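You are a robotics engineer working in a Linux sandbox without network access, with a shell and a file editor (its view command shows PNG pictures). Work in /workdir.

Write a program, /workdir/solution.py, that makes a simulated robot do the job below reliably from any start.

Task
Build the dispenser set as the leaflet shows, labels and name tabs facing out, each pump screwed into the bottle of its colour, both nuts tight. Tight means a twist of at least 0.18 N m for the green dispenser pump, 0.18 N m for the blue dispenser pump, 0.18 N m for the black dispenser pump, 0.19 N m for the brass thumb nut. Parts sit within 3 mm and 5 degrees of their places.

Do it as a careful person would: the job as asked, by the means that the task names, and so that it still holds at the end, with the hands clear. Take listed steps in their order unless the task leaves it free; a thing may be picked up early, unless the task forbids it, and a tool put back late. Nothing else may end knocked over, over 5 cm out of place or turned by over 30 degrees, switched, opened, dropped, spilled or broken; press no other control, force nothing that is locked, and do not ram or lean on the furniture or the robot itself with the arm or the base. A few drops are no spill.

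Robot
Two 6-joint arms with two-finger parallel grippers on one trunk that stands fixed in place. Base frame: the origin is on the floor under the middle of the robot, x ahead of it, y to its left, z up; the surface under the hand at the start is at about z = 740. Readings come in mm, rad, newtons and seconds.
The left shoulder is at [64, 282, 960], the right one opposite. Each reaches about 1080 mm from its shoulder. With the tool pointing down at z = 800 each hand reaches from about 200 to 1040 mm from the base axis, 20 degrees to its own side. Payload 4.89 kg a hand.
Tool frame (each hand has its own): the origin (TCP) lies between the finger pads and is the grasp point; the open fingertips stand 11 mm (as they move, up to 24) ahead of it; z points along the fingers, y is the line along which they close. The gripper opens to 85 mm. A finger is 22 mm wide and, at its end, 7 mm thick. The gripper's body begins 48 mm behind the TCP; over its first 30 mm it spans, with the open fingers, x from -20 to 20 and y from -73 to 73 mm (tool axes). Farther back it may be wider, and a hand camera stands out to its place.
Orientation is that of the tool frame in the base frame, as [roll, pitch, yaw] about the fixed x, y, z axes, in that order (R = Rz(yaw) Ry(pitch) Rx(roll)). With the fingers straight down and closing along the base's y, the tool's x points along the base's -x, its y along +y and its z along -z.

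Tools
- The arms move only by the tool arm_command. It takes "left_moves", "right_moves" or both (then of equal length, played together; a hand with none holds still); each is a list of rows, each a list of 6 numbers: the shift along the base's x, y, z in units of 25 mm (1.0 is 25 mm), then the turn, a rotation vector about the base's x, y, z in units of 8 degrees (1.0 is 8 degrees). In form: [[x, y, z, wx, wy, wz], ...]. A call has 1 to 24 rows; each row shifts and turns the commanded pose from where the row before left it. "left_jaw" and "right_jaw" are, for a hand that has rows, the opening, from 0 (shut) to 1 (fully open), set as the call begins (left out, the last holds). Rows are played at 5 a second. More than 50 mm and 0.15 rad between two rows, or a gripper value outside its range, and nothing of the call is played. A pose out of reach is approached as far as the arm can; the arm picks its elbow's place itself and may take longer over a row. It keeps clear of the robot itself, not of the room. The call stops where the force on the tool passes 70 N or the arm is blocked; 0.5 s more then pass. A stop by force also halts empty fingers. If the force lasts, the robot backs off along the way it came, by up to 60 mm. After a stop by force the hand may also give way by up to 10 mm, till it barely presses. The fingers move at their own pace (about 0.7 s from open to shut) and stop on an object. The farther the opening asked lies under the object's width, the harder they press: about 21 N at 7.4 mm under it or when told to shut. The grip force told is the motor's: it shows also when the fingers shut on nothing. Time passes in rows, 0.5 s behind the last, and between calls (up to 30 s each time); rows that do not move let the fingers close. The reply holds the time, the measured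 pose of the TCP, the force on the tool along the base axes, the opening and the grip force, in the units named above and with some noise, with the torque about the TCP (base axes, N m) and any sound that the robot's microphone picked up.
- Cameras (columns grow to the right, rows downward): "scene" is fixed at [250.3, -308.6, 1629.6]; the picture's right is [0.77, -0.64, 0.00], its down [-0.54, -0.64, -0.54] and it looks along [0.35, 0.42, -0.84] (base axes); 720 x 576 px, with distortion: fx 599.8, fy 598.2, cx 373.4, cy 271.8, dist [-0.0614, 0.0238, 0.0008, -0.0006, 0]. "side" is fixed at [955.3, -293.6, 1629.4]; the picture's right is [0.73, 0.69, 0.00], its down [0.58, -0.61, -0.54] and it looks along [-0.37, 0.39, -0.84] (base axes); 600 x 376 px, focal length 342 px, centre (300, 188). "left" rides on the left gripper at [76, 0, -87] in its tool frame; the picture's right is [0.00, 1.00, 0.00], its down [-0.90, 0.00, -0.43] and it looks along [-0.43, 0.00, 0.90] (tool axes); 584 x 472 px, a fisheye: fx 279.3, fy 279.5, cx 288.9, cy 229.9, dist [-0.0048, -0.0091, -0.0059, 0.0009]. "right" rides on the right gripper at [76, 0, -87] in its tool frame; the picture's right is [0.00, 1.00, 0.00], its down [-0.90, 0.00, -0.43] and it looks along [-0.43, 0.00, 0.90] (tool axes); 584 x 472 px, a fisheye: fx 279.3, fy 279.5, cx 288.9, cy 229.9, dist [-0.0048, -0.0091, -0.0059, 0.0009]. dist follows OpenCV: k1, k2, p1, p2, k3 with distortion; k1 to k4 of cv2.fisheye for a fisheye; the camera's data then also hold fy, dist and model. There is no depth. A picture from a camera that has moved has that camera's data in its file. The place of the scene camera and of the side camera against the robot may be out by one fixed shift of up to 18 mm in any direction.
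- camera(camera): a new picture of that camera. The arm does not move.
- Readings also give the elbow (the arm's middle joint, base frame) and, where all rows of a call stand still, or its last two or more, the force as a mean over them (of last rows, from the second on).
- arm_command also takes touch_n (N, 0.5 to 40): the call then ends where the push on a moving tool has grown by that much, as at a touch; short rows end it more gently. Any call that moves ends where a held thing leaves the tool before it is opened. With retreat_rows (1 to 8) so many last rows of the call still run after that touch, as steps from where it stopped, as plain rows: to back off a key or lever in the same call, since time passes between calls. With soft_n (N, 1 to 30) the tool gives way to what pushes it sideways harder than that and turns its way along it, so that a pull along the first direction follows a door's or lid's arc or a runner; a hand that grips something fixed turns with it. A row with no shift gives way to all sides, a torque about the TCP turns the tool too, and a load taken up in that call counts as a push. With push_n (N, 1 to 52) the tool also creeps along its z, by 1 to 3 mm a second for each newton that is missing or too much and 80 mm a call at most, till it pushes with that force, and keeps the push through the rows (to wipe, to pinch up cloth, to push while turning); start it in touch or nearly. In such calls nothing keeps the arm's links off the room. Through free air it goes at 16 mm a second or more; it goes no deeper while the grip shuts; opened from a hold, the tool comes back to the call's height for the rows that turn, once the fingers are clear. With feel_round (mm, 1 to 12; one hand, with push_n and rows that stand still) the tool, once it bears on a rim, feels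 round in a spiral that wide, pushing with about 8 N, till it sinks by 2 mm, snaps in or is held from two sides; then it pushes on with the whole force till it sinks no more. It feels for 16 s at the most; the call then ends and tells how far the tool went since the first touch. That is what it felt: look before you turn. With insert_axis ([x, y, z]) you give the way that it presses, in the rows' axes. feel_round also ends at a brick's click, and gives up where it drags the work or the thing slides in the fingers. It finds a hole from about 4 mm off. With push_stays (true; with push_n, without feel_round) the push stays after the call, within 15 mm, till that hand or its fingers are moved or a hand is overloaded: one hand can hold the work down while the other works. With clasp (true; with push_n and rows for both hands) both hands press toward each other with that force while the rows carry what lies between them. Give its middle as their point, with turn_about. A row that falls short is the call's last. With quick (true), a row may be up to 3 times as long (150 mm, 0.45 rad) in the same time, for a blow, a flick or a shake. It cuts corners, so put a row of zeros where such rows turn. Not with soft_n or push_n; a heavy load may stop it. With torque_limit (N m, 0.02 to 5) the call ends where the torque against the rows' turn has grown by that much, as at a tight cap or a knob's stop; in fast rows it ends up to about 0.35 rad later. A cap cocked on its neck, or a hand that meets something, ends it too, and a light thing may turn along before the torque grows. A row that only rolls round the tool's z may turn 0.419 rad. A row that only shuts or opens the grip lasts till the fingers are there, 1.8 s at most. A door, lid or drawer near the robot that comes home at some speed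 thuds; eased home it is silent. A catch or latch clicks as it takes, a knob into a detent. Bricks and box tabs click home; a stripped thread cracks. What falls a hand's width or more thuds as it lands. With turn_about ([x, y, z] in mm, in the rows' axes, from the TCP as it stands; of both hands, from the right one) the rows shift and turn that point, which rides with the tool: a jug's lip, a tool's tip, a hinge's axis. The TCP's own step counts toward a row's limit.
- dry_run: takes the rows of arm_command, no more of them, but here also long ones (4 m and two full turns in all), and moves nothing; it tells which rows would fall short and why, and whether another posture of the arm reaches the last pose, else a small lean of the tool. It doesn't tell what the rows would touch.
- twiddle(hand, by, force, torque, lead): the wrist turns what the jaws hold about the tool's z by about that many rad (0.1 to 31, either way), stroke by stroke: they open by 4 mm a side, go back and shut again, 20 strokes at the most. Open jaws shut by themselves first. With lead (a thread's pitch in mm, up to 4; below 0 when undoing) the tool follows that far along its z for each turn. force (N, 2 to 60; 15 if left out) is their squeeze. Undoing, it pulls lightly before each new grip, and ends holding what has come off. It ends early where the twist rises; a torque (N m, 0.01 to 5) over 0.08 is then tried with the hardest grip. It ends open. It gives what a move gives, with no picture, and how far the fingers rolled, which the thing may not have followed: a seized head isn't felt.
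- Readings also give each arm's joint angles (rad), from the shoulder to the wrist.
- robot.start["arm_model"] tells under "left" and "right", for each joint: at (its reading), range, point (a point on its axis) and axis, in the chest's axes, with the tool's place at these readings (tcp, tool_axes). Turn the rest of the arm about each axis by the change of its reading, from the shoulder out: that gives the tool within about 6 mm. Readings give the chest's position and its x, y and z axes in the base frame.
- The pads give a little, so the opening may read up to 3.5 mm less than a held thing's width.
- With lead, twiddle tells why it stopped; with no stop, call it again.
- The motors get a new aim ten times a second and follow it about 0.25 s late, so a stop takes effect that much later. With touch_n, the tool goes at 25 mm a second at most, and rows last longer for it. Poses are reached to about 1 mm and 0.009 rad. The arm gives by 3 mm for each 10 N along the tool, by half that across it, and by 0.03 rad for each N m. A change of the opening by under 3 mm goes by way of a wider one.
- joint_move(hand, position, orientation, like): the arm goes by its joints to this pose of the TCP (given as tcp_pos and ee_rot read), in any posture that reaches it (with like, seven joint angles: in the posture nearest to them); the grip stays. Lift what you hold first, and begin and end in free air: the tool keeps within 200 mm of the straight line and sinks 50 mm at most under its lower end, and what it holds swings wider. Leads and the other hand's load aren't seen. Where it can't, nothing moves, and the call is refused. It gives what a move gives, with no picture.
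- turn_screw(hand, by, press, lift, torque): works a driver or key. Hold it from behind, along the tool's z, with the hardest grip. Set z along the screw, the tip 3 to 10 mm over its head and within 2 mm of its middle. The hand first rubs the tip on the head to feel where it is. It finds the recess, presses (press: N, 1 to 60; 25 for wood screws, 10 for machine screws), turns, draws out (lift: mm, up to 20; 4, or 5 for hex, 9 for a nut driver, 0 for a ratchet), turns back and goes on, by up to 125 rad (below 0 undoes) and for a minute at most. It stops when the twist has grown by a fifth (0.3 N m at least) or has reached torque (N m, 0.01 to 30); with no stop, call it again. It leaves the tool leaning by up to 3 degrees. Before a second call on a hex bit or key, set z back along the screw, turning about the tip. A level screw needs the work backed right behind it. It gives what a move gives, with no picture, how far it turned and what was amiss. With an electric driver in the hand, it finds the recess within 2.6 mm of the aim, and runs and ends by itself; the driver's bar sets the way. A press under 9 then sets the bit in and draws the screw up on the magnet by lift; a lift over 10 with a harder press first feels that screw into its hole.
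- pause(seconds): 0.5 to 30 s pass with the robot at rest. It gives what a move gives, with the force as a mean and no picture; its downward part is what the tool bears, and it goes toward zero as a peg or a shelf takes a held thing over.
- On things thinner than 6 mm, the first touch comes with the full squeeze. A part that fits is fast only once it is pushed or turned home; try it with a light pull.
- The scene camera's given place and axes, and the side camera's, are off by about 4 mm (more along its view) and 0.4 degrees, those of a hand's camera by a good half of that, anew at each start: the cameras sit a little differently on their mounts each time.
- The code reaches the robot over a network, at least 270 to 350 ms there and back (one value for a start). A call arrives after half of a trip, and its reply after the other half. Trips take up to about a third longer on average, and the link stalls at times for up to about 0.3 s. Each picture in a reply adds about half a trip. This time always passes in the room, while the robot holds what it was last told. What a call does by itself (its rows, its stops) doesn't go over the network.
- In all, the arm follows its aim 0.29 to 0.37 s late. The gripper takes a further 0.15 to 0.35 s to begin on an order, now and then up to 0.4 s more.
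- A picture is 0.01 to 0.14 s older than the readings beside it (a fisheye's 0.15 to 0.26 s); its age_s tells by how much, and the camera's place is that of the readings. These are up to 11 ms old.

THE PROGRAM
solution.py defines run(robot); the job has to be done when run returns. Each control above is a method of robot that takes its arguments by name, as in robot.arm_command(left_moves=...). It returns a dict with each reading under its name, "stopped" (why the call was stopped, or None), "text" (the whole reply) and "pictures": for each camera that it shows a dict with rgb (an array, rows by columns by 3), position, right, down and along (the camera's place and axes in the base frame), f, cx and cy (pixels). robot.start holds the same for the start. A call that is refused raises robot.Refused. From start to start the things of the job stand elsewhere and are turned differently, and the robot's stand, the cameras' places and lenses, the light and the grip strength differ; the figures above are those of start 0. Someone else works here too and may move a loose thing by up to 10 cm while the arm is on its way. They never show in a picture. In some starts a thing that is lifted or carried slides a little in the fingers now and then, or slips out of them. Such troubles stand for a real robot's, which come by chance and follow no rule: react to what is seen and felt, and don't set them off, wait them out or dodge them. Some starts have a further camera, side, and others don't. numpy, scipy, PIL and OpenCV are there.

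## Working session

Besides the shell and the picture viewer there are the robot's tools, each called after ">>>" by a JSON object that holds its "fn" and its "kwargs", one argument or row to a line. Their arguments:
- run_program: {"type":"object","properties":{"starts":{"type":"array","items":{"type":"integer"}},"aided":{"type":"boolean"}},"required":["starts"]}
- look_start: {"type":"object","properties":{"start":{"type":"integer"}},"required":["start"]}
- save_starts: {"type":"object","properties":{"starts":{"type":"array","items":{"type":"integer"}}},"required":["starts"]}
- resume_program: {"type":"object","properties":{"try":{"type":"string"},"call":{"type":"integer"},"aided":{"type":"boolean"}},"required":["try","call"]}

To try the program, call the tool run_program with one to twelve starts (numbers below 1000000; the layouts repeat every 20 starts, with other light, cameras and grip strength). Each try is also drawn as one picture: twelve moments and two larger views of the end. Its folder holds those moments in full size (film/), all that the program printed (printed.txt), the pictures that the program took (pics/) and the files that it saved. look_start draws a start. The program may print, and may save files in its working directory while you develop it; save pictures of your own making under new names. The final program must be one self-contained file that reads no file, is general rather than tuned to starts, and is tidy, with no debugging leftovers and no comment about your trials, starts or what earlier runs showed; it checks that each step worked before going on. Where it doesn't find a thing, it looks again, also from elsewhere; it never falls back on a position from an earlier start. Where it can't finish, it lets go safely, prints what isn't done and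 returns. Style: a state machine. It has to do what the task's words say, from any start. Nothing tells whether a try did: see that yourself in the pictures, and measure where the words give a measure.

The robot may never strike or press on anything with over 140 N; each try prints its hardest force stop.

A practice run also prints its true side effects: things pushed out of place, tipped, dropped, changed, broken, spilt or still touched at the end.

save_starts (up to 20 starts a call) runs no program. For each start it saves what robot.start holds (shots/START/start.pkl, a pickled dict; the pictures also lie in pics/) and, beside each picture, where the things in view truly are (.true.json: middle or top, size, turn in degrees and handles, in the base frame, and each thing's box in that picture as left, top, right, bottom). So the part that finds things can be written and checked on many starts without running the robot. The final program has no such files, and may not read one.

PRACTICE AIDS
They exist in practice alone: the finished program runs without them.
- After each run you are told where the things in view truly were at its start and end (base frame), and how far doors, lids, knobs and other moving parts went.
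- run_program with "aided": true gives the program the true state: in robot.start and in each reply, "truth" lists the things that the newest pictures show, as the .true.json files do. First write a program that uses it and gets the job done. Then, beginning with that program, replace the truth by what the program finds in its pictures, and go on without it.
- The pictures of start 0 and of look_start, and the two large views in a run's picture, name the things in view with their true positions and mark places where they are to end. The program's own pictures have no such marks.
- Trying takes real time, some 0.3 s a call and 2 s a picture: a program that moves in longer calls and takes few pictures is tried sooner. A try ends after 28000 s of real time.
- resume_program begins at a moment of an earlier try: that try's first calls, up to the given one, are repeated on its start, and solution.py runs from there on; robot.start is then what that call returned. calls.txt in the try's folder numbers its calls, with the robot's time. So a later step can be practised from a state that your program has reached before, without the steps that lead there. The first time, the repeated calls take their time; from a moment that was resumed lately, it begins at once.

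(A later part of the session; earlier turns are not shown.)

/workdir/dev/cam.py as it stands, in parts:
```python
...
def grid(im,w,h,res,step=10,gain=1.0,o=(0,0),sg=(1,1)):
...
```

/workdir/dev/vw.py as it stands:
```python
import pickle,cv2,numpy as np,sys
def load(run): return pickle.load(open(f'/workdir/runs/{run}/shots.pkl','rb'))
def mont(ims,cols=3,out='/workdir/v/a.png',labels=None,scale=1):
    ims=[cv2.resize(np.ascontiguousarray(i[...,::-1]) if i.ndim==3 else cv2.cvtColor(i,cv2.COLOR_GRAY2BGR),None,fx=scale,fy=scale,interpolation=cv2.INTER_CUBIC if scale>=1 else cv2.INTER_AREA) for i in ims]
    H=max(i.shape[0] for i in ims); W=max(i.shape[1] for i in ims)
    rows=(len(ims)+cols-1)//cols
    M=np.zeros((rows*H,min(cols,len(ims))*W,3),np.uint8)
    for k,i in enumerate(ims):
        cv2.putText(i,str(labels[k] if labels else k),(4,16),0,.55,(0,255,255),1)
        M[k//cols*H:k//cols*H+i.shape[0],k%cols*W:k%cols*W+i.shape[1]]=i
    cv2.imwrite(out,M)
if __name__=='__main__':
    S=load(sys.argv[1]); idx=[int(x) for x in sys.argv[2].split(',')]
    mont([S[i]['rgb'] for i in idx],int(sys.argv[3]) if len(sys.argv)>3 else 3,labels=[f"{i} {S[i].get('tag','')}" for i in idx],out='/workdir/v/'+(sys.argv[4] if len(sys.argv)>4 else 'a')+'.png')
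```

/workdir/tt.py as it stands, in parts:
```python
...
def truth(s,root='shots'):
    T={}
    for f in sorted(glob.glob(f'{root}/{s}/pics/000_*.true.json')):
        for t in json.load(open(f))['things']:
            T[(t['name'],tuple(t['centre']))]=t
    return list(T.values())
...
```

View /workdir/v/a.png

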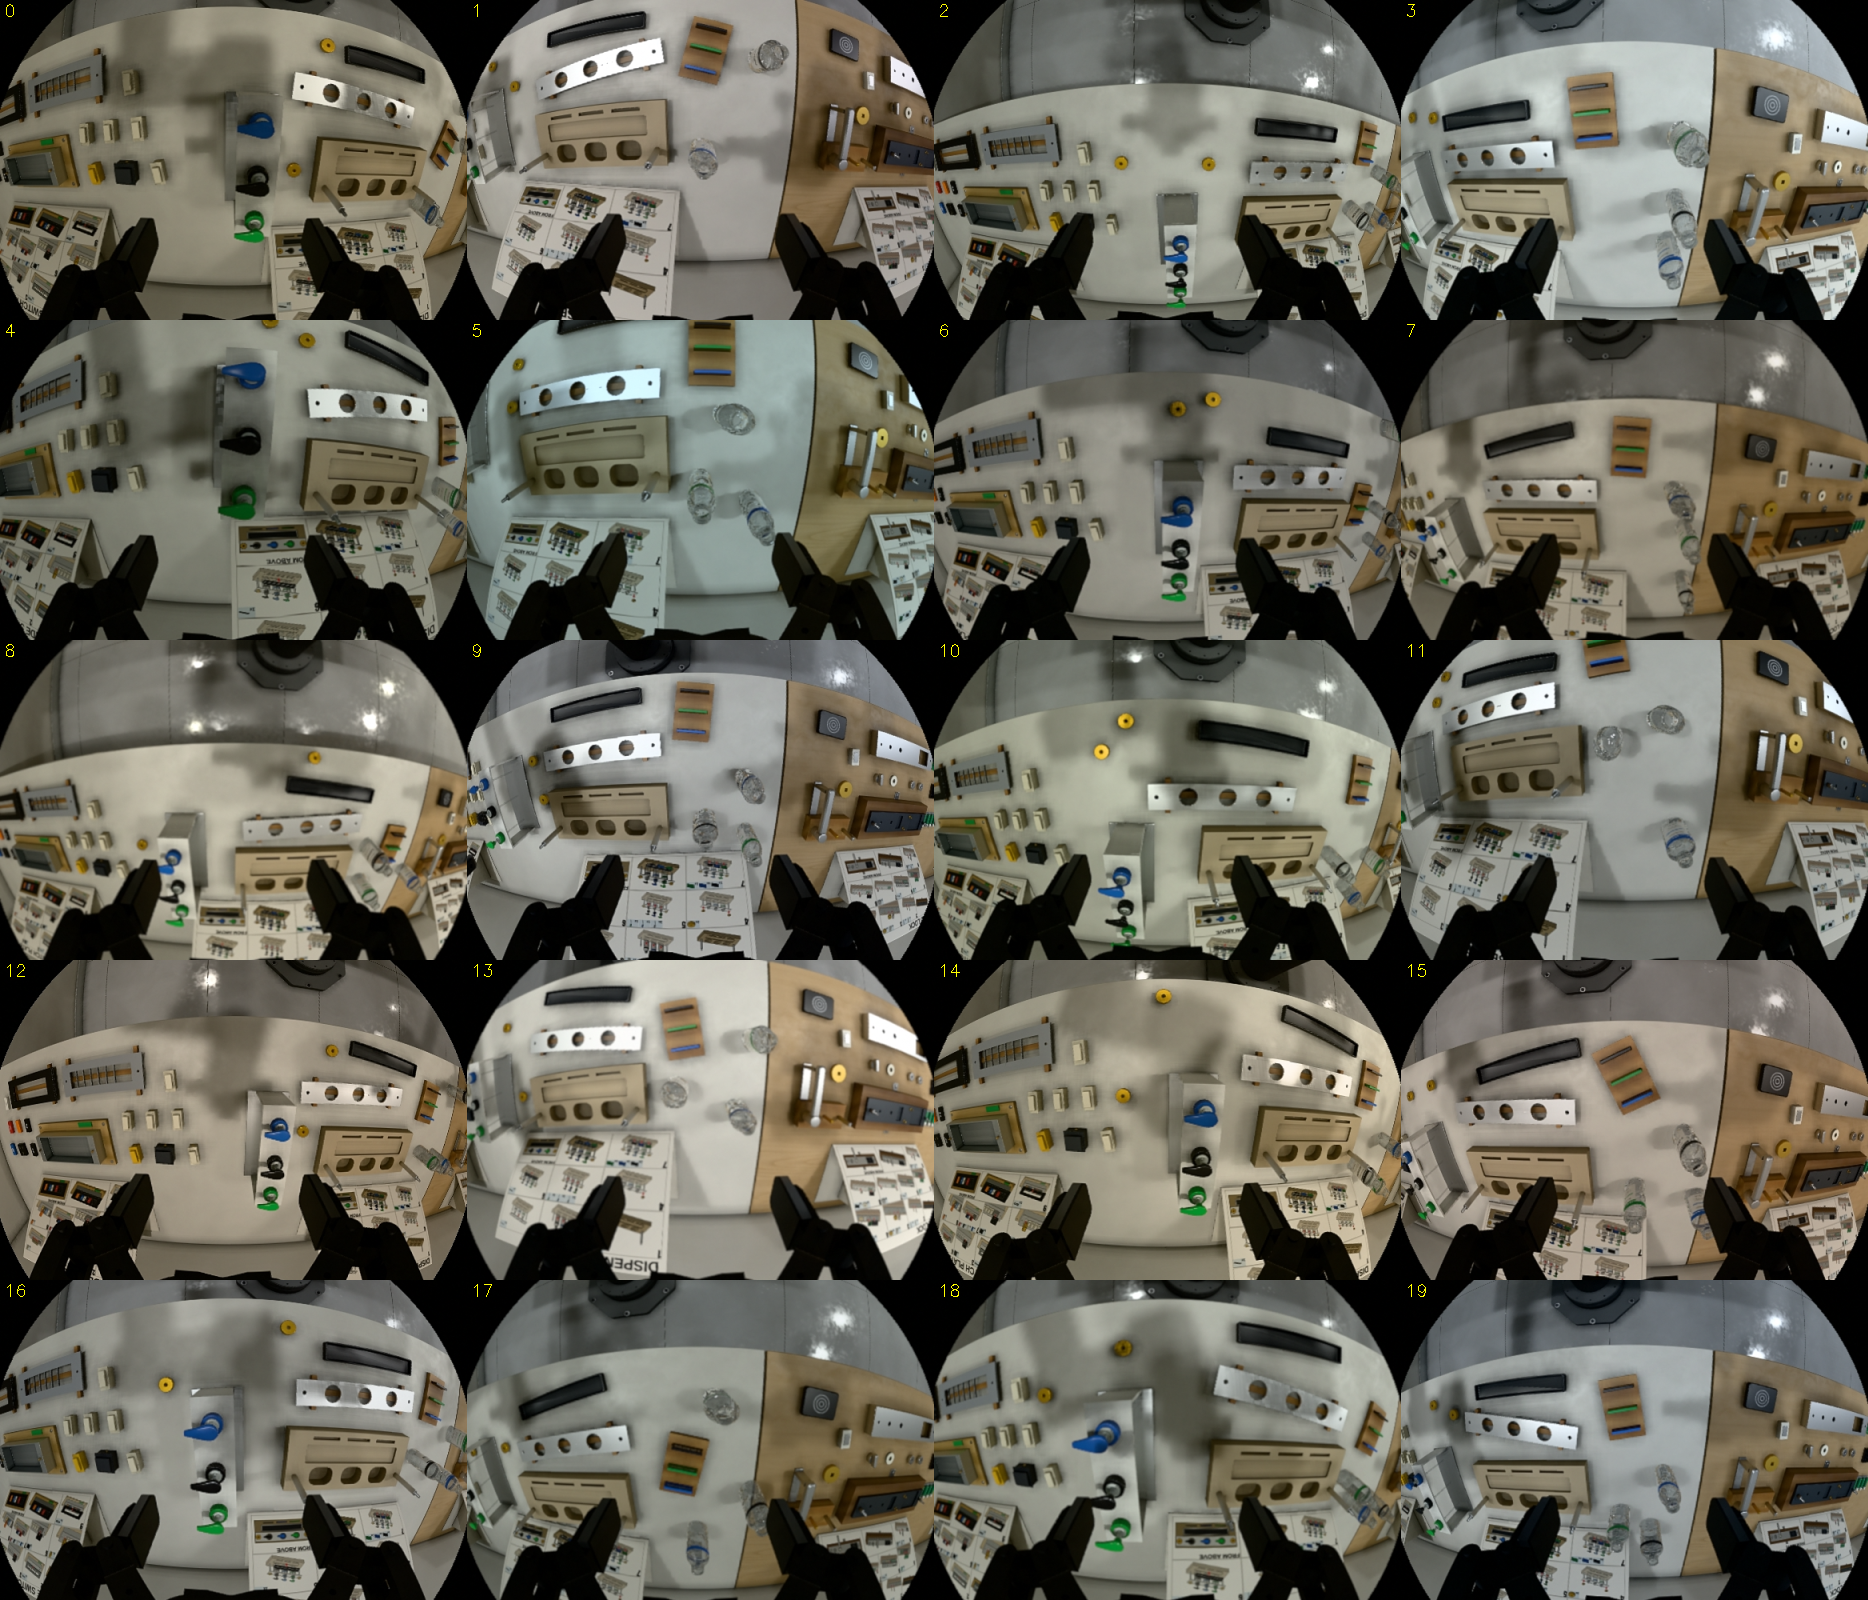

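```bash
mkdir -p /workdir/src; cd /workdir/src; cat > 10_geometry.py <<'E'
import itertools

import cv2
import numpy as np
from scipy.spatial.transform import Rotation

# Lengths are in mm and angles in degrees, unless a name says otherwise.

# --------------------------------------------------------------------------
# Geometry
# --------------------------------------------------------------------------

X, Y, Z = np.eye(3)


def turn(vector):
    """The rotation matrix of a rotation vector."""
    return cv2.Rodrigues(np.radians(np.asarray(vector, float)))[0]


def turn_of(matrix):
    """The rotation vector of a rotation matrix."""
    return Rotation.from_matrix(matrix).as_rotvec(degrees=True)


def wrap(angle, period=360.0):
    return (angle + period / 2) % period - period / 2


def length(vector):
    return np.linalg.norm(vector, axis=-1)


def unit(vector):
    return vector / (length(vector)[..., None] + 1e-12)


def heading(vector):
    return float(np.degrees(np.arctan2(vector[1], vector[0])))


class Pose:
    """A frame: its origin p, and its axes as the columns of R."""

    def __init__(self, p=(0, 0, 0), R=None):
        self.p = np.array(p, float)
        self.R = np.eye(3) if R is None else np.array(R, float)

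    def __matmul__(self, other):
        return Pose(self.at(other.p), self.R @ other.R)

    def __repr__(self):
        x, y, z = self.p
        return f"[{x:.1f}, {y:.1f}, {z:.1f}] yaw {self.yaw:.1f} tilt {self.tilt:.1f}"

    def at(self, points):
        return np.asarray(points, float) @ self.R.T + self.p

    def inv(self):
        return Pose(-self.p @ self.R, self.R.T)

    def shifted(self, shift):
        return Pose(self.p + shift, self.R)

    def at_height(self, z):
        return Pose([self.p[0], self.p[1], z], self.R)

    def turned(self, vector, about=None):
        """Turned about the outer frame's axes, through a point (or its own origin)."""
        about = self.p if about is None else about
        matrix = turn(vector)
        return Pose(about + matrix @ (self.p - about), matrix @ self.R)

    def nudged(self, step):
        """Shifted by step[:3] and turned by step[3:], in its own axes."""
        return self @ Pose(step[:3], turn(step[3:]))

    def step_to(self, other):
        """The step with which nudged() gives the other pose."""
        relative = self.inv() @ other
        return np.r_[relative.p, turn_of(relative.R)]

    @property
    def yaw(self):
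        return heading(self.R[:, 0])

    @property
    def tilt(self):
        return float(np.degrees(np.arccos(np.clip(self.R[2, 2], -1, 1))))


def level(x, y, z, yaw=0.0):
    return Pose([x, y, z], turn(yaw * Z))


def pointing_down(yaw=0.0, lean=0.0):
    """Tool axes. At yaw 0 the fingers close along y; a lean points them towards +x."""
    return turn(yaw * Z) @ turn(-lean * Y) @ np.diag([-1.0, 1.0, -1.0])


def corners(xs, ys, zs):
    return np.array(list(itertools.product(xs, ys, zs)), float)


def fingertip(opening):
    """How far the fingertips stand ahead of the TCP."""
    return float(np.interp(opening, [0, 20, 28, 38, 48, 60, 72, 85],
                           [23.7, 23.9, 23.5, 22.6, 21.2, 18.9, 15.7, 11.0]))


def gripper_blocks(opening):
    """The fingers, their links and the palm, as convex sets of points in the tool frame."""
    half, tip = opening / 2, fingertip(opening)
    knuckle_y = np.interp(opening, [0, 38, 85], [62, 67, 69])
    knuckle_z = np.interp(opening, [0, 38, 85], [-62, -75, -91])
    pad = corners((-11, 11), (half, half + 7.5), (tip, tip - 38))
    back = corners((-11, 11), (half + 6, half + 13), (tip - 6, tip - 38))
    links = np.vstack([corners((-14, 14), (half + 1, half + 13), [tip - 38]),
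                       corners((-14, 14), [half + 31], [tip - 45]),
                       corners((-14, 14), [knuckle_y], [knuckle_z]),
                       corners((-20, 20), (half + 1, half + 13), [tip - 46]),
                       corners((-20, 20), (6, 30), [-84])])
    palm = np.vstack([corners((-18, 18), (-20, 20), [-48]), corners((-18, 18), (-40, 40), [-85])])
    return [block * [1, side, 1] for block in (pad, back, links) for side in (-1, 1)] + [palm]


E
cat > 20_vision.py <<'E'
# --------------------------------------------------------------------------
# Pictures, and fitting a part's edges to them
# --------------------------------------------------------------------------

class Mount:
    """How a hand camera sits against its stated place, as a step for Pose.nudged."""

    SPREAD = np.array([3.0, 3.0, 4.0, 0.4, 0.4, 0.4])

    def __init__(self):
        self.error = np.zeros(6)


class View:
    """A picture of a hand camera, balanced so that the table is grey."""

    def __init__(self, picture, mount, tool, opening):
        left, _, right = np.linalg.svd(np.array([picture[k] for k in ("right", "down", "along")]).T)
        self.stated = Pose(picture["position"], left @ right)
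        self.mount = mount
        self.focal = np.array([picture["f"], picture.get("fy", picture["f"])])
        self.centre = np.array([picture["cx"], picture["cy"]])
        self.dist = np.array(picture["dist"][:4], float)
        self.rgb = picture["rgb"].astype(np.float32)
        self.clear = self._lens_circle()
        self.hide(tool.at(block) for block in gripper_blocks(opening))
        self._balance()

    @property
    def pose(self):
        return self.stated.nudged(self.mount.error)

    def _lens_circle(self):
        rows, columns = np.indices(self.rgb.shape[:2])
        inside = np.hypot(columns - self.centre[0], rows - self.centre[1]) < 1.03 * self.focal[0]
        inside[:3] = inside[-3:] = inside[:, :3] = inside[:, -3:] = False
        return inside.astype(np.uint8)

    def _balance(self):
        pixels = self.rgb[::3, ::3][self.clear[::3, ::3] > 0] + 1
        grey = pixels.mean(1)
        bright = pixels[(grey >= np.median(grey)) & (grey <= np.percentile(grey, 97))]
        tint = np.log(bright / bright.mean(1, keepdims=True))
        cast = np.zeros(3)
        for width in (0.12, 0.08, 0.05, 0.03, 0.03):
            weight = np.exp(-0.5 * (length(tint - cast) / width) ** 2) + 1e-12
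            cast = weight @ tint / weight.sum()
        self.rgb *= (np.exp(-cast) / np.percentile(grey, 80)).astype(np.float32)
        self.log = np.log(cv2.GaussianBlur(self.rgb, (0, 0), 0.7) + 0.08)

    def hide(self, blocks, margin=6):
        """Leave out what lies behind these convex sets of points."""
        for block in blocks:
            first, second = np.triu_indices(len(block), 1)
            share = np.linspace(0, 1, 6)[:, None, None]
            points = (block[first] * share + block[second] * (1 - share)).reshape(-1, 3)
            hull = cv2.convexHull(np.rint(self.project(points)).astype(np.int32))
            cv2.fillConvexPoly(self.clear, hull, 0)
            cv2.polylines(self.clear, [hull], True, 0, 2 * margin)

    def _bend(self, angle):
        square = angle * angle
        k1, k2, k3, k4 = self.dist
        return 1 + square * (k1 + square * (k2 + square * (k3 + square * k4)))

    def project(self, points):
        pose = self.pose
        local = (points - pose.p) @ pose.R
        radius = np.hypot(local[..., 0], local[..., 1]) + 1e-9
        angle = np.minimum(np.arctan2(radius, local[..., 2]), 1.5)
        return local[..., :2] * (angle * self._bend(angle) / radius)[..., None] * self.focal + self.centre

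    def ray(self, pixels):
        flat = (np.asarray(pixels, float) - self.centre) / self.focal
        angle = radius = length(flat)[..., None] + 1e-9
        for _ in range(8):
            angle = radius / self._bend(angle)
        return np.concatenate([flat / radius * np.sin(angle), np.cos(angle)], -1) @ self.pose.R.T

    def on_level(self, pixels, z):
        """Where the rays through these pixels meet the height z."""
        ray, eye = self.ray(pixels), self.pose.p
        return eye + ray * (z - eye[2]) / np.minimum(ray[..., 2:], -0.02)

    def sees(self, pixels):
        return sample(self.clear, pixels, cv2.INTER_NEAREST) > 0


def sample(image, pixels, how=cv2.INTER_LINEAR):
    """The image's values at an array of (column, row) places; zero outside of it."""
    flat = pixels.reshape(-1, 2)
    padded = np.zeros(((len(flat) // 512 + 1) * 512, 2), np.float32)
    padded[:len(flat)] = flat
    values = cv2.remap(image, padded.reshape(-1, 512, 2), None, how)
    return values.reshape(len(padded), -1)[:len(flat)].reshape(pixels.shape[:-1] + image.shape[2:])


class Edges:
    """Points along a part's edges, in its own frame.

    Each has the edge's direction (along), the way off the part (out) and the normals of the faces
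    beside it. It shows where just one of those faces is seen; a rim or a print has only one.
    Going out, the colour weighted by tint rises; where signed is 0, it may also fall.
    """

    FIELDS = ("point", "along", "out", "face", "other_face", "tint")

    def __init__(self, point, along, out, face, other_face, tint, signed=1):
        for name, value in zip(self.FIELDS, (point, along, out, face, other_face, tint)):
            setattr(self, name, np.array(np.broadcast_to(value, np.shape(point)), float))
        self.signed = np.array(np.broadcast_to(signed, len(point)))

    def __add__(self, other):
        return Edges(*(np.concatenate([getattr(self, name), getattr(other, name)])
                       for name in self.FIELDS + ("signed",)))

    def __getitem__(self, which):
        return Edges(*(getattr(self, name)[which] for name in self.FIELDS + ("signed",)))

    def showing(self, eye):
        """Which points show from the eye (or from each of several eyes), given in the part's frame."""
        sight = unit(eye[..., None, :] - self.point)
        first, second = (sight * self.face).sum(-1), (sight * self.other_face).sum(-1)
        return np.where(self.other_face.any(1), (first > 0) != (second > 0), first > 0.2)


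class Match:
    """The edge in one view that lies nearest to each showing point of a part."""

    STEP = 0.5

    def __init__(self, edges, pose, view, reach):
        edges = edges[edges.showing(pose.inv().at(view.pose.p))]
        pixel = view.project(pose.at(edges.point))
        along = unit(view.project(pose.at(edges.point + 0.2 * edges.along)) - pixel)
        normal = along[:, ::-1] * [1, -1]
        outward = view.project(pose.at(edges.point + 0.2 * edges.out)) - pixel
        normal *= np.where((normal * outward).sum(1) < 0, -1, 1)[:, None]
        offset, strength = self._strongest(edges, view, pixel, along, normal, reach)
        target = pixel + offset[:, None] * normal
        seen = view.sees(pixel) & view.sees(target)
        found = seen & (strength > 0.035)
        self.view, self.expected = view, int(seen.sum())
        self.point, self.target, self.normal = edges.point[found], target[found], normal[found]
        self.weight = np.minimum(strength[found] / 0.12, 1)

    def _strongest(self, edges, view, pixel, along, normal, reach):
        offsets = np.arange(-reach - 1.5, reach + 1.6, self.STEP)
        line = pixel[:, None] + offsets[:, None] * normal[:, None]
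        colour = sum(sample(view.rgb, line + side * along[:, None], cv2.INTER_CUBIC)
                     for side in (-1.5, -0.5, 0.5, 1.5)) / 4
        value, grey = (colour * edges.tint[:, None]).sum(2), colour.mean(2)
        slope = value[:, 4:] + value[:, 3:-1] - value[:, 1:-3] - value[:, :-4]
        slope = np.where(edges.signed[:, None], slope, abs(slope)) / 1.5
        before, here, after = slope[:, :-2], slope[:, 1:-1], slope[:, 2:]
        strength = np.where((here >= before) & (here > after), here, 0) / (grey[:, 3:-3] + 0.15)
        offsets = offsets[3:-3]
        merit = np.sqrt(np.clip(strength, 0, 0.5)) * np.exp(-0.7 * (offsets / reach) ** 2)
        best = np.arange(len(pixel)), merit.argmax(1)
        fine = (after - before)[best] / (2 * np.maximum((2 * here - before - after)[best], 1e-6))
        return offsets[best[1]] + self.STEP * np.clip(fine, -0.5, 0.5), strength[best]

    def misses(self, pose):
        return ((self.view.project(pose.at(self.point)) - self.target) * self.normal).sum(1)


class Fit:
    """A part's pose as fitted to its edges in some views, beginning at a guess.

    spread says how far the guess may be off, as a step in the part's own axes (0 holds it fixed).
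    The mounts that are named are fitted along with it. quality is the share of the expected edge
    points that were found in their place, and doubt is what is left of the spread.
    """

    def __init__(self, edges, guess, views, spread, reaches=(6, 4, 2.5, 2, 2), mounts=()):
        self.guess, self.mounts = guess, mounts
        spread = np.concatenate([spread] + [mount.SPREAD for mount in mounts]).astype(float)
        state = np.concatenate([np.zeros(6)] + [mount.error for mount in mounts])
        free = np.flatnonzero(spread)
        prior = np.diag(spread[free] ** -2)
        for reach in reaches:
            self.matches = [Match(edges, self._take(state), view, reach) for view in views]
            misses = self._misses(state)
            slopes = np.stack([(self._misses(state + 0.01 * np.eye(len(state))[i]) - misses) / 0.01
                               for i in free], 1)
            trust = np.concatenate([match.weight for match in self.matches])
            step = np.zeros(len(free))
            for width in reach * np.array([0.8, 0.5, 0.3, 0.25, 0.25]):
                weighted = slopes.T * trust / (1 + ((misses + slopes @ step) / width) ** 2)
                certainty = weighted @ slopes + prior
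                step = -np.linalg.solve(certainty, weighted @ misses + prior @ state[free])
            state[free] += step
        self.pose = self._take(state)
        self.expected = sum(match.expected for match in self.matches)
        self.quality = float((abs(self._misses(state)) < 1.0).sum() / max(self.expected, 12))
        doubt = np.zeros(len(state))
        doubt[free] = np.sqrt(np.diag(np.linalg.inv(certainty)))
        self.doubt = doubt[:6]

    def _take(self, state):
        for index, mount in enumerate(self.mounts, 1):
            mount.error = state[6 * index:6 * index + 6].copy()
        return self.guess.nudged(state[:6])

    def _misses(self, state):
        pose = self._take(state)
        return np.concatenate([match.misses(pose) for match in self.matches])


def contrast(edges, origins, axes, views, gap):
    """For a part at each of many origins: how well the colour steps across its edges (-1 to 1)."""
    total, count = np.zeros(len(origins)), np.zeros(len(origins))
    for view in views:
        inner, outer = (view.project(origins[:, None] + (edges.point + side * gap * edges.out) @ axes.T)
                        for side in (-1, 1))
        showing = edges.showing((view.pose.p - origins) @ axes)
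        seen = showing & view.sees(inner) & view.sees(outer)
        rise = ((sample(view.log, outer) - sample(view.log, inner)) * edges.tint).sum(2)
        total += (np.tanh(np.where(edges.signed, rise, abs(rise)) / 0.3) * seen).sum(1)
        count += 0.6 * seen.sum(1) + 0.4 * showing.sum(1)
    return total / np.maximum(count, 8)


def search(edges, around, views, radius, step, yaws=(0,), keep=1):
    """The best (score, pose) pairs on a level grid around a pose, which is also turned by each yaw."""
    ticks = np.arange(-(radius // step), radius // step + 1) * step
    shifts = corners(ticks, ticks, [0])
    origins = around.p + shifts[length(shifts) <= radius]
    found = []
    for yaw in yaws:
        axes = turn(yaw * Z) @ around.R
        scores = np.concatenate([contrast(edges, part, axes, views, max(0.6 * step, 1.5))
                                 for part in np.array_split(origins, len(origins) // 1500 + 1)])
        found += [(scores[i], Pose(origins[i], axes)) for i in np.argsort(-scores)[:8 * keep - 7]]
    best = []
    for score, pose in sorted(found, key=lambda pair: -pair[0]):
        if len(best) < keep and all(length(pose.p - other.p) > 3 * step for _, other in best):
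            best.append((score, pose))
    return best


E
cat > 30_shapes.py <<'E'
# --------------------------------------------------------------------------
# The parts' shapes. A part's frame has its origin under its middle and x along its length.
# --------------------------------------------------------------------------

DARK = np.ones(3) / 3
NO_FACE = np.zeros(3)


def outline(size_x, size_y, radius, spacing):
    """Points round a rounded rectangle in the plane z = 0, and their outward normals."""
    points, normals = [], []
    for quarter in range(4):
        half_out, half_side = np.roll([size_x / 2, size_y / 2], quarter)
        axes = turn(90 * quarter * Z)
        straight = half_side - radius
        count = int(np.ceil(2 * straight / spacing))
        for side in (np.arange(count) + 0.5) / max(count, 1) * 2 * straight - straight:
            points.append(axes @ [half_out, side, 0])
            normals.append(axes @ X)
        count = int(round(radius * np.pi / 2 / spacing))
        for angle in (np.arange(count) + 0.5) / max(count, 1) * 90:
            normal = turn(angle * Z) @ X
            points.append(axes @ ([half_out - radius, straight, 0] + radius * normal))
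            normals.append(axes @ normal)
    return np.array(points), np.array(normals)


def rim(shape, middle, tint=DARK, signed=1, face=Z):
    """The edge of an opening in a level face."""
    points, normals = shape
    return Edges(points + middle, np.cross(Z, normals), normals, face, NO_FACE, tint, signed)


def slab(shape, bottom, top, tint=DARK, signed=1, middle=NO_FACE):
    """The upper and lower edges of an upright prism, as far as they bound it in a view."""
    points, normals = shape
    lower, upper = (Edges(points + middle + z * Z, np.cross(Z, normals), normals + 0.3 * face,
                          face, normals, tint, signed) for z, face in ((bottom, -Z), (top, Z)))
    return lower + upper


def circle(radius, spacing):
    return outline(2 * radius, 2 * radius, radius, spacing)


# The base's frame lies on the table under the middle pocket; the name tabs are on its -x side.
BASE_TOP = 30.0
POCKET_PITCH = 72.0
POST_Y = 128.0
TROUGH_X = -47.5
SLOT_X = -79.0


def base_edges(spacing):
    edges = slab(outline(125, 294, 0, 2 * spacing), 0, BASE_TOP, [-0.6, -0.2, 1.0], middle=-30.5 * X)
    for y in (-POCKET_PITCH, 0, POCKET_PITCH):
        edges += rim(outline(40.4, 51, 17, spacing), [0, y, BASE_TOP])
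        edges += rim(outline(6.6, 55.6, 0, spacing), [SLOT_X, y, BASE_TOP])
    return edges


E
cat > ../dev/core.py <<'E'
import glob,pickle,sys,time
for _f in sorted(glob.glob('/workdir/src/*.py')): exec(compile(open(_f).read(),_f,'exec'))
from vw import load,mont
np.set_printoptions(precision=2,suppress=True,linewidth=160)
def toolof(r,h): return Pose(r[h+'_tcp_pos'],Rotation.from_euler('xyz',r[h+'_ee_rot']).as_matrix())
def mkview(P,M): 
    h=P['cam']; v=View(P,M[h],toolof(P['read'],h),P['read'][h+'_width']); v.P=P; return v
def disp(v): return np.clip(v.rgb*190,0,255).astype(np.uint8)
def draw(v,items=(),fits=(),box=None,s=2):
    im=disp(v); im[v.clear==0]=im[v.clear==0]//2+np.array([40,0,40],np.uint8)
    x0,y0=0,0
    if box is not None:
        c=v.project(np.array(box[0],float)); w=box[1]; x0,y0=int(c[0]-w),int(c[1]-w)
        im=cv2.warpAffine(im,np.float32([[1,0,-x0],[0,1,-y0]]),(2*w,2*w))
    im=cv2.resize(im,None,fx=s,fy=s,interpolation=cv2.INTER_CUBIC)
    def pt(p,c):
        for u in p: cv2.circle(im,tuple(int(round(a)) for a in (u-[x0,y0]+.5)*s-.5),1 if s>1 else 0,c,-1)
    for e,pose in items:
        pt(v.project(pose.at(e.point[e.showing(pose.inv().at(v.pose.p))])),(255,0,0))
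    for f in fits:
        for m in f.matches:
            if m.view is v: pt(m.target,(0,255,255))
    return im
def plane(v,o,a,b,w,h,res,oo=(0,0),sg=(1,1),step=10,gain=1):
    from cam import grid
    i,j=np.meshgrid((np.arange(int(w/res))*res-w/2),(np.arange(int(h/res))*res-h/2))
    P=np.array(o,float)+i[...,None]*np.array(a,float)+j[...,None]*np.array(b,float)
    return grid(sample(disp(v),v.project(P),cv2.INTER_CUBIC),w,h,res,step,gain,oo,sg)
E
cd ../dev; cat > t5.py <<'E'
from core import *
S=load('003_start6'); M={'left':Mount(),'right':Mount()}
V=[mkview(S[i],M) for i in (0,1,2,3,4,5,6,7,10,11,12)]
E=base_edges(4); t=time.time()
f=Fit(E,level(786,0,740),V,[10,10,10,0,0,5],(8,6,4,3,2,2),[M['left']]); print(f.pose,f.quality,M['left'].error,f.doubt,time.time()-t)
print([round(float(np.median(abs(m.misses(f.pose)))),2) for m in f.matches])
mont([draw(V[i],[(E,f.pose)],[f],s=1.5) for i in (1,8)],2)
for s in range(20):
    d=pickle.load(open(f'../shots/{s}/start.pkl','rb')); t=time.time()
    V=[View(d['pictures'][h],Mount(),toolof(d,h),85) for h in ('left','right')]
    c=search(base_edges(16),level(700,0,740),V,220,6,(-8,-4,0,4,8),2)
    f=Fit(E,c[0][1],V,[10,10,0,0,0,5],mounts=[v.mount for v in V]); p=f.pose
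    print(s,round(c[0][0],2),round(c[1][0],2),p,round(f.quality,2),round(time.time()-t,1),'R->Lpost %.0f Lpocket %.0f  L->Rpocket %.0f'%(length(p.at([0,128,0])[:2]-[60,-420]),length(p.at([0,72,0])[:2]-[60,-420]),length(p.at([0,-72,0])[:2]-[60,420])))
E
python3 t5.py
```

```text
[785.9, 0.1, 740.2] yaw 0.0 tilt 0.0 0.9632402995234853 [-0.85  0.55  2.43 -0.47  0.14 -0.08] [0.08 0.08 0.17 0.   0.   0.03] 0.1565110683441162
[0.3, 0.37, 0.22, 0.38, 0.22, 0.33, 0.48, 0.14, 0.24, 0.26, 0.13]
0 0.71 0.5 [788.6, -2.1, 740.0] yaw -0.1 tilt 0.0 0.98 1.5 R->Lpost 911 Lpocket 878  L->Rpocket 880
1 0.83 0.59 [682.0, 0.7, 740.0] yaw 0.1 tilt 0.0 1.0 1.6 R->Lpost 829 Lpocket 793  L->Rpocket 793
2 0.69 0.47 [789.1, -1.1, 740.0] yaw -0.1 tilt 0.0 0.95 1.4 R->Lpost 912 Lpocket 879  L->Rpocket 880
3 0.63 0.43 [789.6, 97.0, 740.0] yaw 0.0 tilt 0.0 0.99 1.4 R->Lpost 974 Lpocket 938  L->Rpocket 830
4 0.67 0.5 [685.6, 98.9, 740.0] yaw -0.0 tilt 0.0 0.91 1.3 R->Lpost 900 Lpocket 861  L->Rpocket 739
5 0.88 0.66 [684.3, 49.8, 740.0] yaw -0.1 tilt 0.0 0.98 1.3 R->Lpost 865 Lpocket 827  L->Rpocket 765
6 0.48 0.31 [786.4, 0.3, 740.0] yaw 0.0 tilt 0.0 0.98 1.4 R->Lpost 910 Lpocket 877  L->Rpocket 877
7 0.76 0.52 [788.6, -98.6, 740.0] yaw 0.1 tilt 0.0 0.99 1.3 R->Lpost 856 Lpocket 828  L->Rpocket 938
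8 0.61 0.42 [788.8, -101.5, 740.0] yaw -0.1 tilt 0.0 0.97 1.2 R->Lpost 855 Lpocket 827  L->Rpocket 940
9 0.85 0.6 [637.6, 48.6, 740.0] yaw -0.0 tilt 0.0 0.98 1.2 R->Lpost 830 Lpocket 791  L->Rpocket 728
10 0.81 0.55 [738.3, 47.1, 740.0] yaw -0.1 tilt 0.0 0.98 1.2 R->Lpost 902 Lpocket 866  L->Rpocket 811
11 0.74 0.53 [636.1, -0.3, 740.0] yaw -0.0 tilt 0.0 0.98 1.3 R->Lpost 795 Lpocket 757  L->Rpocket 758
12 0.73 0.47 [836.8, -52.0, 740.0] yaw -0.0 tilt 0.0 0.99 1.3 R->Lpost 922 Lpocket 893  L->Rpocket 948
13 0.62 0.42 [685.7, 49.1, 740.0] yaw 0.0 tilt 0.0 0.98 1.4 R->Lpost 865 Lpocket 827  L->Rpocket 767
14 0.71 0.51 [638.3, -98.7, 740.0] yaw 0.0 tilt 0.0 0.98 1.3 R->Lpost 732 Lpocket 699  L->Rpocket 827
15 0.69 0.46 [787.4, -1.6, 740.0] yaw -0.1 tilt 0.0 0.99 1.4 R->Lpost 910 Lpocket 877  L->Rpocket 879
16 0.83 0.54 [737.2, -0.3, 740.0] yaw 0.0 tilt 0.0 0.99 1.6 R->Lpost 871 Lpocket 837  L->Rpocket 837
17 0.5 0.37 [788.8, 46.2, 740.0] yaw -0.0 tilt 0.0 0.97 1.5 R->Lpost 940 Lpocket 906  L->Rpocket 854
18 0.72 0.5 [685.9, 100.3, 740.0] yaw -0.1 tilt 0.0 0.99 1.5 R->Lpost 901 Lpocket 862  L->Rpocket 738
19 0.83 0.56 [738.0, -49.9, 740.0] yaw -0.1 tilt 0.0 0.99 1.2 R->Lpost 842 Lpocket 810  L->Rpocket 868
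```

View /workdir/v/a.png

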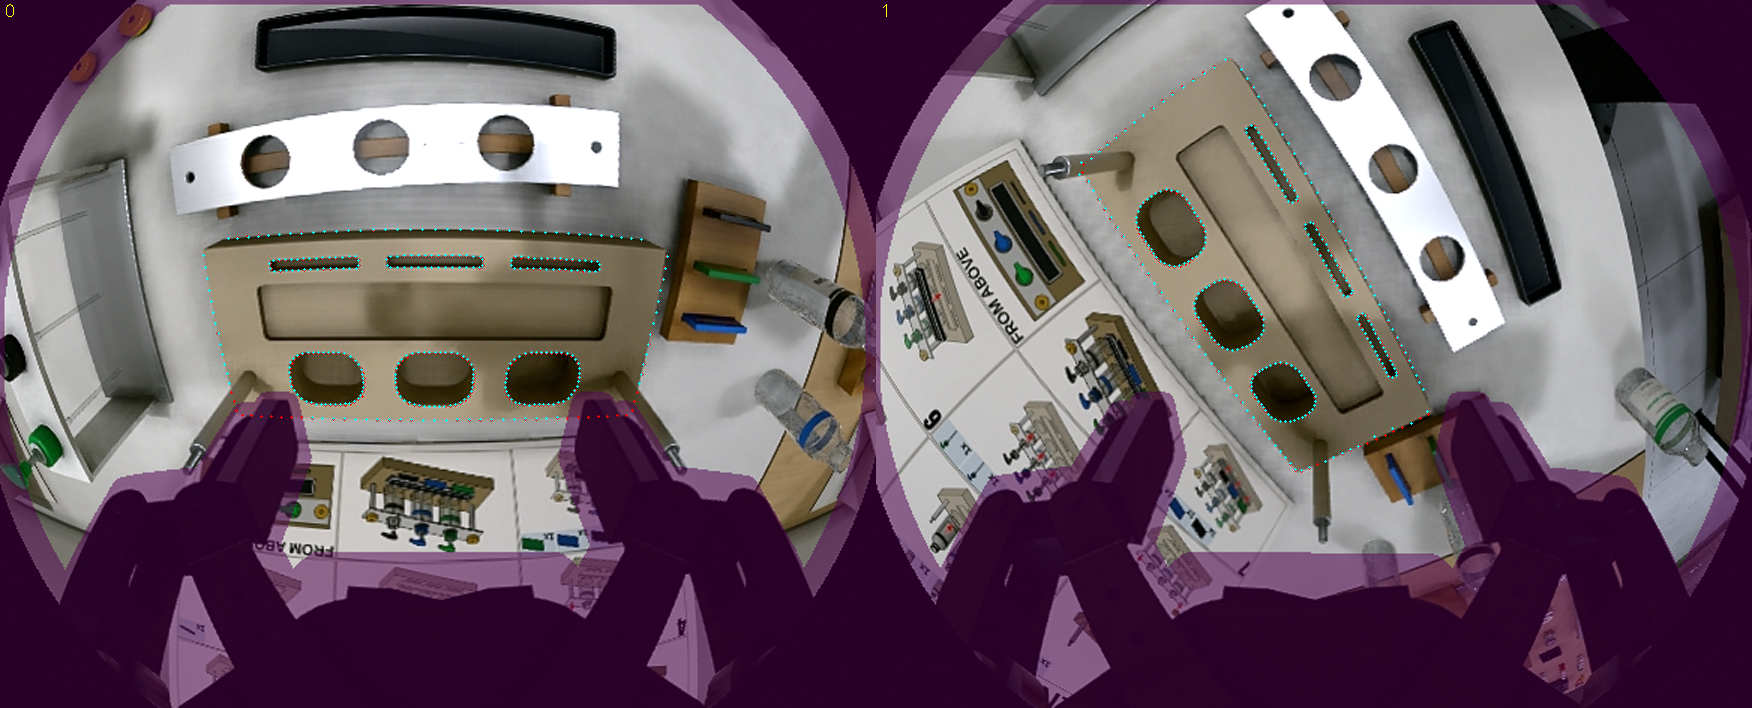

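```bash
cd /workdir/src; sed -i 's/palm = np.vstack(\[corners((-18, 18), (-20, 20), \[-48\])/palm = np.vstack([corners((-12, 12), (-20, 20), [-49])/' 10_geometry.py
cat > 50_arm.py <<'E'
# --------------------------------------------------------------------------
# One arm with its gripper and camera
# --------------------------------------------------------------------------

FULL_OPENING = 85.0
STILL = [0.0] * 6


class Setback(Exception):
    """A step did not go as it should."""


class Arm:
    def __init__(self, robot, side):
        self.robot, self.side = robot, side
        self.reply = robot.start
        self.aim = self.pose
        self.mount = Mount()
        model = robot.start["arm_model"][side]
        points, axes = np.array(model["point"]), np.array(model["axis"])
        self.shoulder = np.array(robot.start["chest position"]) + points[0]
        self.wrist_offset = (points[6] - points[0]) @ axes[1]
        self.wrist_link = length(points[6] - points[5])
        self.hand_length = length(model["tcp"] - points[6])
        self.full_stretch = length(np.cross(np.diff(points[[1, 3, 4]], axis=0), axes[1])).sum()

    def reading(self, name):
        return np.array(self.reply[f"{self.side}_{name}"], float)

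    @property
    def pose(self):
        return Pose(self.reading("tcp_pos"), Rotation.from_euler("xyz", self.reading("ee_rot")).as_matrix())

    @property
    def opening(self):
        return float(self.reading("width"))

    def posture(self, pose):
        """For a tool pose: the stretch that the arm has to spare, and the heading of its plane."""
        wrist = pose.p - self.hand_length * pose.R[:, 2] - self.shoulder
        bearing = heading(wrist) - np.degrees(np.arcsin(np.clip(self.wrist_offset / length(wrist[:2]), -1, 1)))
        across = turn(bearing * Z) @ Y
        forearm_end = wrist - self.wrist_offset * across - self.wrist_link * unit(np.cross(pose.R[:, 2], across))
        return self.full_stretch - length(forearm_end), bearing

    def split(self, pose):
        """The tool's yaw, counted within the wrist's range, and its lean as a rotation vector."""
        x, y, z, w = Rotation.from_matrix(pose.R @ pointing_down()).as_quat()
        bearing = self.posture(pose)[1]
        yaw = bearing + wrap(2 * np.degrees(np.arctan2(z, w)) - bearing)
        return yaw, turn_of(turn(-yaw * Z) @ pose.R @ pointing_down())

    def roll(self, pose):
        """How far the last joint is from the middle of its range."""
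        return self.split(pose)[0] - self.posture(pose)[1]

    def between(self, start, end, share):
        (yaw_a, lean_a), (yaw_b, lean_b) = self.split(start), self.split(end)
        axes = turn((yaw_a + share * (yaw_b - yaw_a)) * Z) @ turn(lean_a + share * (lean_b - lean_a))
        return Pose(start.p + share * (end.p - start.p), axes @ pointing_down())

    def line(self, start, end, speed):
        """The poses of the rows from one pose to another; fast lines ease in and out."""
        (yaw_a, lean_a), (yaw_b, lean_b) = self.split(start), self.split(end)
        angle = np.hypot(yaw_b - yaw_a, length(lean_b - lean_a))
        count = int(np.ceil(max(length(end.p - start.p) / (speed / 5), angle / 7.5, 1)))
        steps = np.r_[0.35, 0.7, np.ones(count - 2), 0.7, 0.35] if count > 2 and speed > 50 else np.ones(count)
        return [self.between(start, end, share) for share in np.cumsum(steps) / steps.sum()]

    def play(self, poses, opening=None, **options):
        """Move through these poses, one to a row. Gives the reason of a stop, or None."""
        if opening is not None:
            options[f"{self.side}_jaw"] = float(np.clip(opening / FULL_OPENING, 0, 1))
        for first in range(0, len(poses), 24):
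            track = [self.aim] + poses[first:first + 24]
            rows = [np.r_[(b.p - a.p) / 25, turn_of(b.R @ a.R.T) / 8].round(6).tolist()
                    for a, b in zip(track, track[1:])]
            self.reply = self.robot.arm_command(**{f"{self.side}_moves": rows}, **options)
            self.aim = self.pose if self.reply["stopped"] or "push_n" in options else track[-1]
            if self.reply["stopped"]:
                return self.reply["stopped"]
        return None

    def move(self, *targets, speed=220, opening=None):
        """Move through free air."""
        track = [self.aim, *targets]
        stop = self.play([pose for a, b in zip(track, track[1:]) for pose in self.line(a, b, speed)], opening)
        if stop:
            raise Setback(f"the {self.side} arm was {stop}")
        self.aim = self.aim.nudged(0.25 * self.aim.step_to(self.pose))

    def settle(self, target, points=((0, 0, 0),), within=0.35):
        """Correct the aim till these points of the tool frame stand over their places."""
        for attempt in range(7):
            miss = target.at(points) - self.pose.at(points)
            if length(miss * [1, 1, 0.4]).max() < within + 0.04 * attempt:
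                break
            self.play([self.aim.nudged(0.7 * self.pose.step_to(target))] * 2)

    def feel(self, shift, force, speed=15):
        """Move by a shift, or till something pushes back. Tells whether it did."""
        return self.play(self.line(self.aim, self.aim.shifted(shift), speed), touch_n=force) is not None

    def grip(self, opening):
        """Set the fingers and wait till they stand."""
        self.play([self.aim] * 3, opening)
        return self.opening

    def force(self):
        self.reply = self.robot.pause(seconds=0.5)
        return self.reading("mean force")

    def look(self):
        self.reply = self.robot.pause(seconds=0.5)
        picture = self.robot.camera(camera=self.side)["pictures"][self.side]
        return View(picture, self.mount, self.pose, self.opening)


E
cat > ../dev/rec.py <<'E'
import pickle,time
class Rec:
    """Development wrapper: logs calls, keeps pictures with readings and truth."""
    def __init__(s,r):
        s.r=r; s.start=r.start; s.Refused=r.Refused; s.last=r.start; s.shots=[]; s.tag=''; s.n=0; s.log=open('log.txt','w'); s.T={}
        s._truth(r.start)
    def _truth(s,o):
        ts=o.get('truth') or []
        for t in ts: s.T[t['name']]=t
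        s.now=ts
    def note(s,*a): print(f'#{s.n}',*a,file=s.log,flush=True)
    def __getattr__(s,name):
        def f(**k):
            o=getattr(s.r,name)(**k); s.n+=1; s._truth(o)
            if name=='camera':
                P=dict(o['pictures'][k['camera']]); P.update(cam=k['camera'],tag=s.tag,n=s.n,truth=o.get('truth'),read={a:b for a,b in s.last.items() if a not in('pictures','text','arm_model','truth')})
                s.shots.append(P); s.note('  shot',len(s.shots)-1,k['camera'],s.tag)
            elif 'time_s' in o:
                s.last=o
                hs=[h for h in('left','right') if h+'_moves' in k or k.get('hand')==h]
                extra={a:b for a,b in o.items() if not a.startswith(('left','right','chest','stopped')) and a not in('text','time_s','truth','pictures')}
                for h in hs:
                    s.note('  ',name[:3],h[0],len(k.get(h+'_moves',[])),{a:(round(b,2) if isinstance(b,float) else b) for a,b in k.items() if 'moves' not in a} or '',o[h+'_tcp_pos'],o[h+'_ee_rot'],'w',o[h+'_width'],'g',o[h+'_grip_force'],'F',o.get(h+'_mean force',o[h+'_wrist_force']),'T',o[h+'_ft_torque'],(o['stopped'] or '')[:150],extra or '')
                if not hs and extra: s.note('  ',name,extra)
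            return o
        return f
    def save(s): pickle.dump(s.shots,open('shots.pkl','wb'))
E
cat > ../dev/x.py <<'E'
from core import *
from rec import Rec
class Xp:
    def __init__(s,robot):
        s.r=Rec(robot); s.L=Arm(s.r,'left'); s.R=Arm(s.r,'right')
    def tp(s,name,t=None):
        t=t or s.r.T[name]; return level(t['centre'][0],t['centre'][1],t['foot_top_z'][0],t['yaw'])
    def tell(s,name):
        for t in s.r.now:
            if name in t['name']: s.r.note('TRUTH',t['name'],t['centre'],t.get('yaw'),t.get('tilt'),t.get('foot_top_z'),t.get('now'))
    def look(s,a,tag): s.r.tag=tag; return a.look()
def hp(x,y,z,yaw=0,lean=0): return Pose([x,y,z],pointing_down(yaw,lean))
E
cat > ../solution.py <<'E'
import sys; sys.path.insert(0,'/workdir/dev')
from x import *
def run(robot):
    x=Xp(robot); L,R=x.L,x.R
    try:
        B=level(786,0,740); V=[]
        for a,sg in ((R,-1),(L,1)):
            a.move(a.aim.at_height(1050))
            for p in (hp(790,0,950),hp(740,70,930,85),hp(740,-70,930,-85),hp(750,0,900,0,20)):
                a.move(p); V.append(x.look(a,'cal'))
            a.move(hp(500,sg*350,1050))
        f=Fit(base_edges(4),B,V,[10,10,10,0,0,5],(8,6,4,3,2,2),[L.mount,R.mount]); B=f.pose
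        x.r.note('CAL',B,f.quality,L.mount.error,R.mount.error,[round(float(np.median(abs(m.misses(f.pose)))),2) for m in f.matches])
        for name,y,lean,h in (('lotion bottle',-72,20,100),('conditioner bottle',0,0,97),('body wash bottle',72,0,90)):
            P=x.tp(name); flip=0 if abs(P.yaw)<100 else 180
            G=Pose([0,0,h-15],pointing_down(flip,lean)).nudged([0,0,-15,0,0,0])
            L.move((P@G).at_height(1000),opening=56); L.move((P@G).shifted(65*Z)); x.look(L,'over')
            L.feel(-65*Z,5,25); L.settle(P@G); x.look(L,'around'); L.grip(0); x.look(L,'held'); x.tell(name)
            T=B@level(0,y,34,-90)
            L.move(L.aim.at_height(1000),(T@G).at_height(1000).shifted(-60*X),(T@G).shifted([-60,0,20]),(T@G).shifted(20*Z)); x.look(L,'hover')
            R.move(hp(660,y-80,860,30,25)); x.look(R,'hover'); x.tell(name); R.move(hp(500,-350,1050))
            L.move(T@G); L.settle(T@G,[G.inv().p]); L.feel(-40*Z,4); x.look(L,'in'); x.tell(name)
            L.move(L.aim.shifted(-3*Z)); L.move(L.aim.shifted(3*Z)); L.grip(52); L.move(L.aim.at_height(930)); x.look(L,'after'); x.tell(name)
            L.move(hp(650,200,1000,L.split(L.aim)[0]))
        name='locking bar'; P=x.tp(name); G=Pose([0,0,2+fingertip(48)-9],pointing_down(0))
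        L.move((P@G).at_height(1000),opening=64); L.move((P@G).shifted(50*Z)); x.look(L,'over'); L.feel(-50*Z,5,25); L.settle(P@G); L.grip(0); x.look(L,'held')
        T=B@level(0,0,145,-90)
        L.move(L.aim.at_height(920),(T@G).at_height(920),T@G); x.look(L,'hover'); R.move(hp(680,-90,940,20,25)); x.look(R,'hover'); x.tell(name)
    finally: x.r.save()
E
```

```text
(no output)
```

>>> {"fn": "run_program", "kwargs": {
  "starts": [6],
  "aided": true
}}

```text
start 6: the simulator could not run this start; take another
```

```bash
cd /workdir; ls runs runs/005*; tail -n 30 runs/005*/log.txt runs/005*/printed.txt
```

```text
runs:
002_start6
003_start6
004_start6
005_start6

runs/005_start6:
log.txt
pics
printed.txt
solution.py
==> runs/005_start6/log.txt <==
#98    arm l 8  [648.3, 200.2, 999.4] [3.14, 0.002, 1.564] w 52.9 g 0.0 F [-0.7, -0.6, -0.2] T [-0.02, -0.02, -0.01]  
#99    arm l 14 {'left_jaw': 0.66} [485.3, 265.9, 1001.4] [3.14, 0.005, 3.121] w 56.8 g 0.0 F [0.0, 0.1, 0.4] T [0.0, -0.01, -0.01]  
#100    arm l 5  [485.6, 266.0, 894.3] [3.138, -0.002, 3.127] w 56.8 g 0.0 F [0.2, -0.4, 0.1] T [0.03, 0.01, 0.02]  
#102   shot 22 left over
#103    arm l 13 {'touch_n': 5} [484.8, 266.8, 829.6] [3.138, -0.002, 3.127] w 56.8 g 0.1 F [0.0, -0.3, 0.0] T [-0.01, 0.0, 0.01]  
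#105   shot 23 left around
#106    arm l 3 {'left_jaw': 0.0} [484.8, 266.7, 829.8] [3.138, -0.002, 3.127] w 37.9 g 39.7 F [0.15, 0.09, 0.16] T [0.02, -0.01, 0.02]  
#108   shot 24 left held
#108 TRUTH body wash bottle [485.0, 267.0, 804.0] -1.0 0 [740.0, 868.0] None
#109    arm l 24  [725.4, 73.2, 899.6] [3.133, -0.002, 1.566] w 37.9 g 39.6 F [-0.5, 0.2, 0.4] T [-0.01, 0.02, 0.02]  
#110    arm l 3  [786.9, 72.1, 886.9] [3.135, -0.002, 1.566] w 37.9 g 39.6 F [0.0, 0.7, 0.0] T [0.01, 0.02, -0.02]  
#112   shot 25 left hover
#113    arm r 12  [660.6, -8.1, 859.8] [3.138, 0.433, -2.625] w 85.1 g 0.0 F [-0.5, 0.6, -0.7] T [-0.03, 0.01, 0.0]  
#115   shot 26 right hover
#115 TRUTH body wash bottle [787.0, 72.0, 861.0] -90.0 0 [797.0, 925.0] None
#116    arm r 12  [496.8, -350.4, 1050.2] [3.14, 0.009, -3.142] w 85.1 g 0.0 F [-0.1, 0.2, 0.1] T [0.0, 0.0, -0.01]  
#117    arm l 1  [786.2, 71.1, 867.1] [3.136, -0.002, 1.566] w 37.9 g 39.9 F [0.6, 0.8, -0.2] T [0.01, 0.0, -0.02]  
#118    arm l 2  [786.2, 71.7, 866.1] [-3.14, 0.004, 1.566] w 37.9 g 39.8 F [-1.2, -0.3, 0.1] T [-0.01, -0.02, 0.01]  
#119    arm l 2  [785.7, 72.5, 866.0] [-3.14, 0.004, 1.566] w 37.9 g 40.0 F [0.2, 0.2, -0.5] T [-0.04, 0.02, 0.01]  
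#120    arm l 2  [786.2, 73.1, 865.9] [3.136, -0.002, 1.574] w 37.9 g 40.3 F [1.4, 0.8, 0.2] T [-0.01, 0.01, 0.0]  
#121    arm l 2  [786.2, 73.2, 865.9] [-3.135, -0.003, 1.565] w 37.9 g 39.3 F [0.3, 0.3, 0.4] T [0.0, 0.0, 0.01]  
#122    arm l 2  [787.1, 72.1, 867.4] [3.136, -0.002, 1.566] w 37.9 g 39.6 F [0.8, 0.3, -0.5] T [0.0, 0.0, -0.02]  
#123    arm l 2  [786.5, 71.6, 866.1] [-3.14, 0.003, 1.574] w 37.9 g 40.0 F [1.5, 1.0, -0.7] T [0.0, 0.01, -0.01]  
#124    arm l 2  [786.5, 71.6, 866.0] [-3.14, 0.003, 1.566] w 37.9 g 39.5 F [0.9, -0.4, 0.1] T [-0.03, 0.0, -0.04]  
#125    arm l 14 {'touch_n': 4} [786.1, 72.1, 836.1] [-3.14, 0.003, 1.566] w 37.9 g 40.3 F [-0.6, -0.8, 0.5] T [0.0, 0.02, 0.0] stopped in row 13 (left hand): the force on the tool changed by as much as was asked; the commanded pose now lies on the row's line, as far along as t 
#127   shot 27 left in
#127 TRUTH body wash bottle [785.0, 73.0, 810.0] -90.0 0 [746.0, 874.0] None
#128    arm l 1  [785.1, 72.5, 835.9] [-3.142, 0.0, 1.565] w 37.9 g 39.7 F [-0.7, 0.9, 6.7] T [0.12, 0.0, -0.03]  
#129    arm l 1  [785.2, 72.3, 835.9] [3.14, 0.0, 1.565] w 37.9 g 39.8 F [-0.3, 0.3, 0.6] T [0.02, -0.01, 0.03]  
#130    arm l 3 {'left_jaw': 0.61} [785.2, 72.3, 835.9] [-3.142, 0.0, 1.565] w 52.6 g 0.0 F [0.04, 0.07, 0.03] T [0.0, 0.01, 0.02]  

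==> runs/005_start6/printed.txt <==
```

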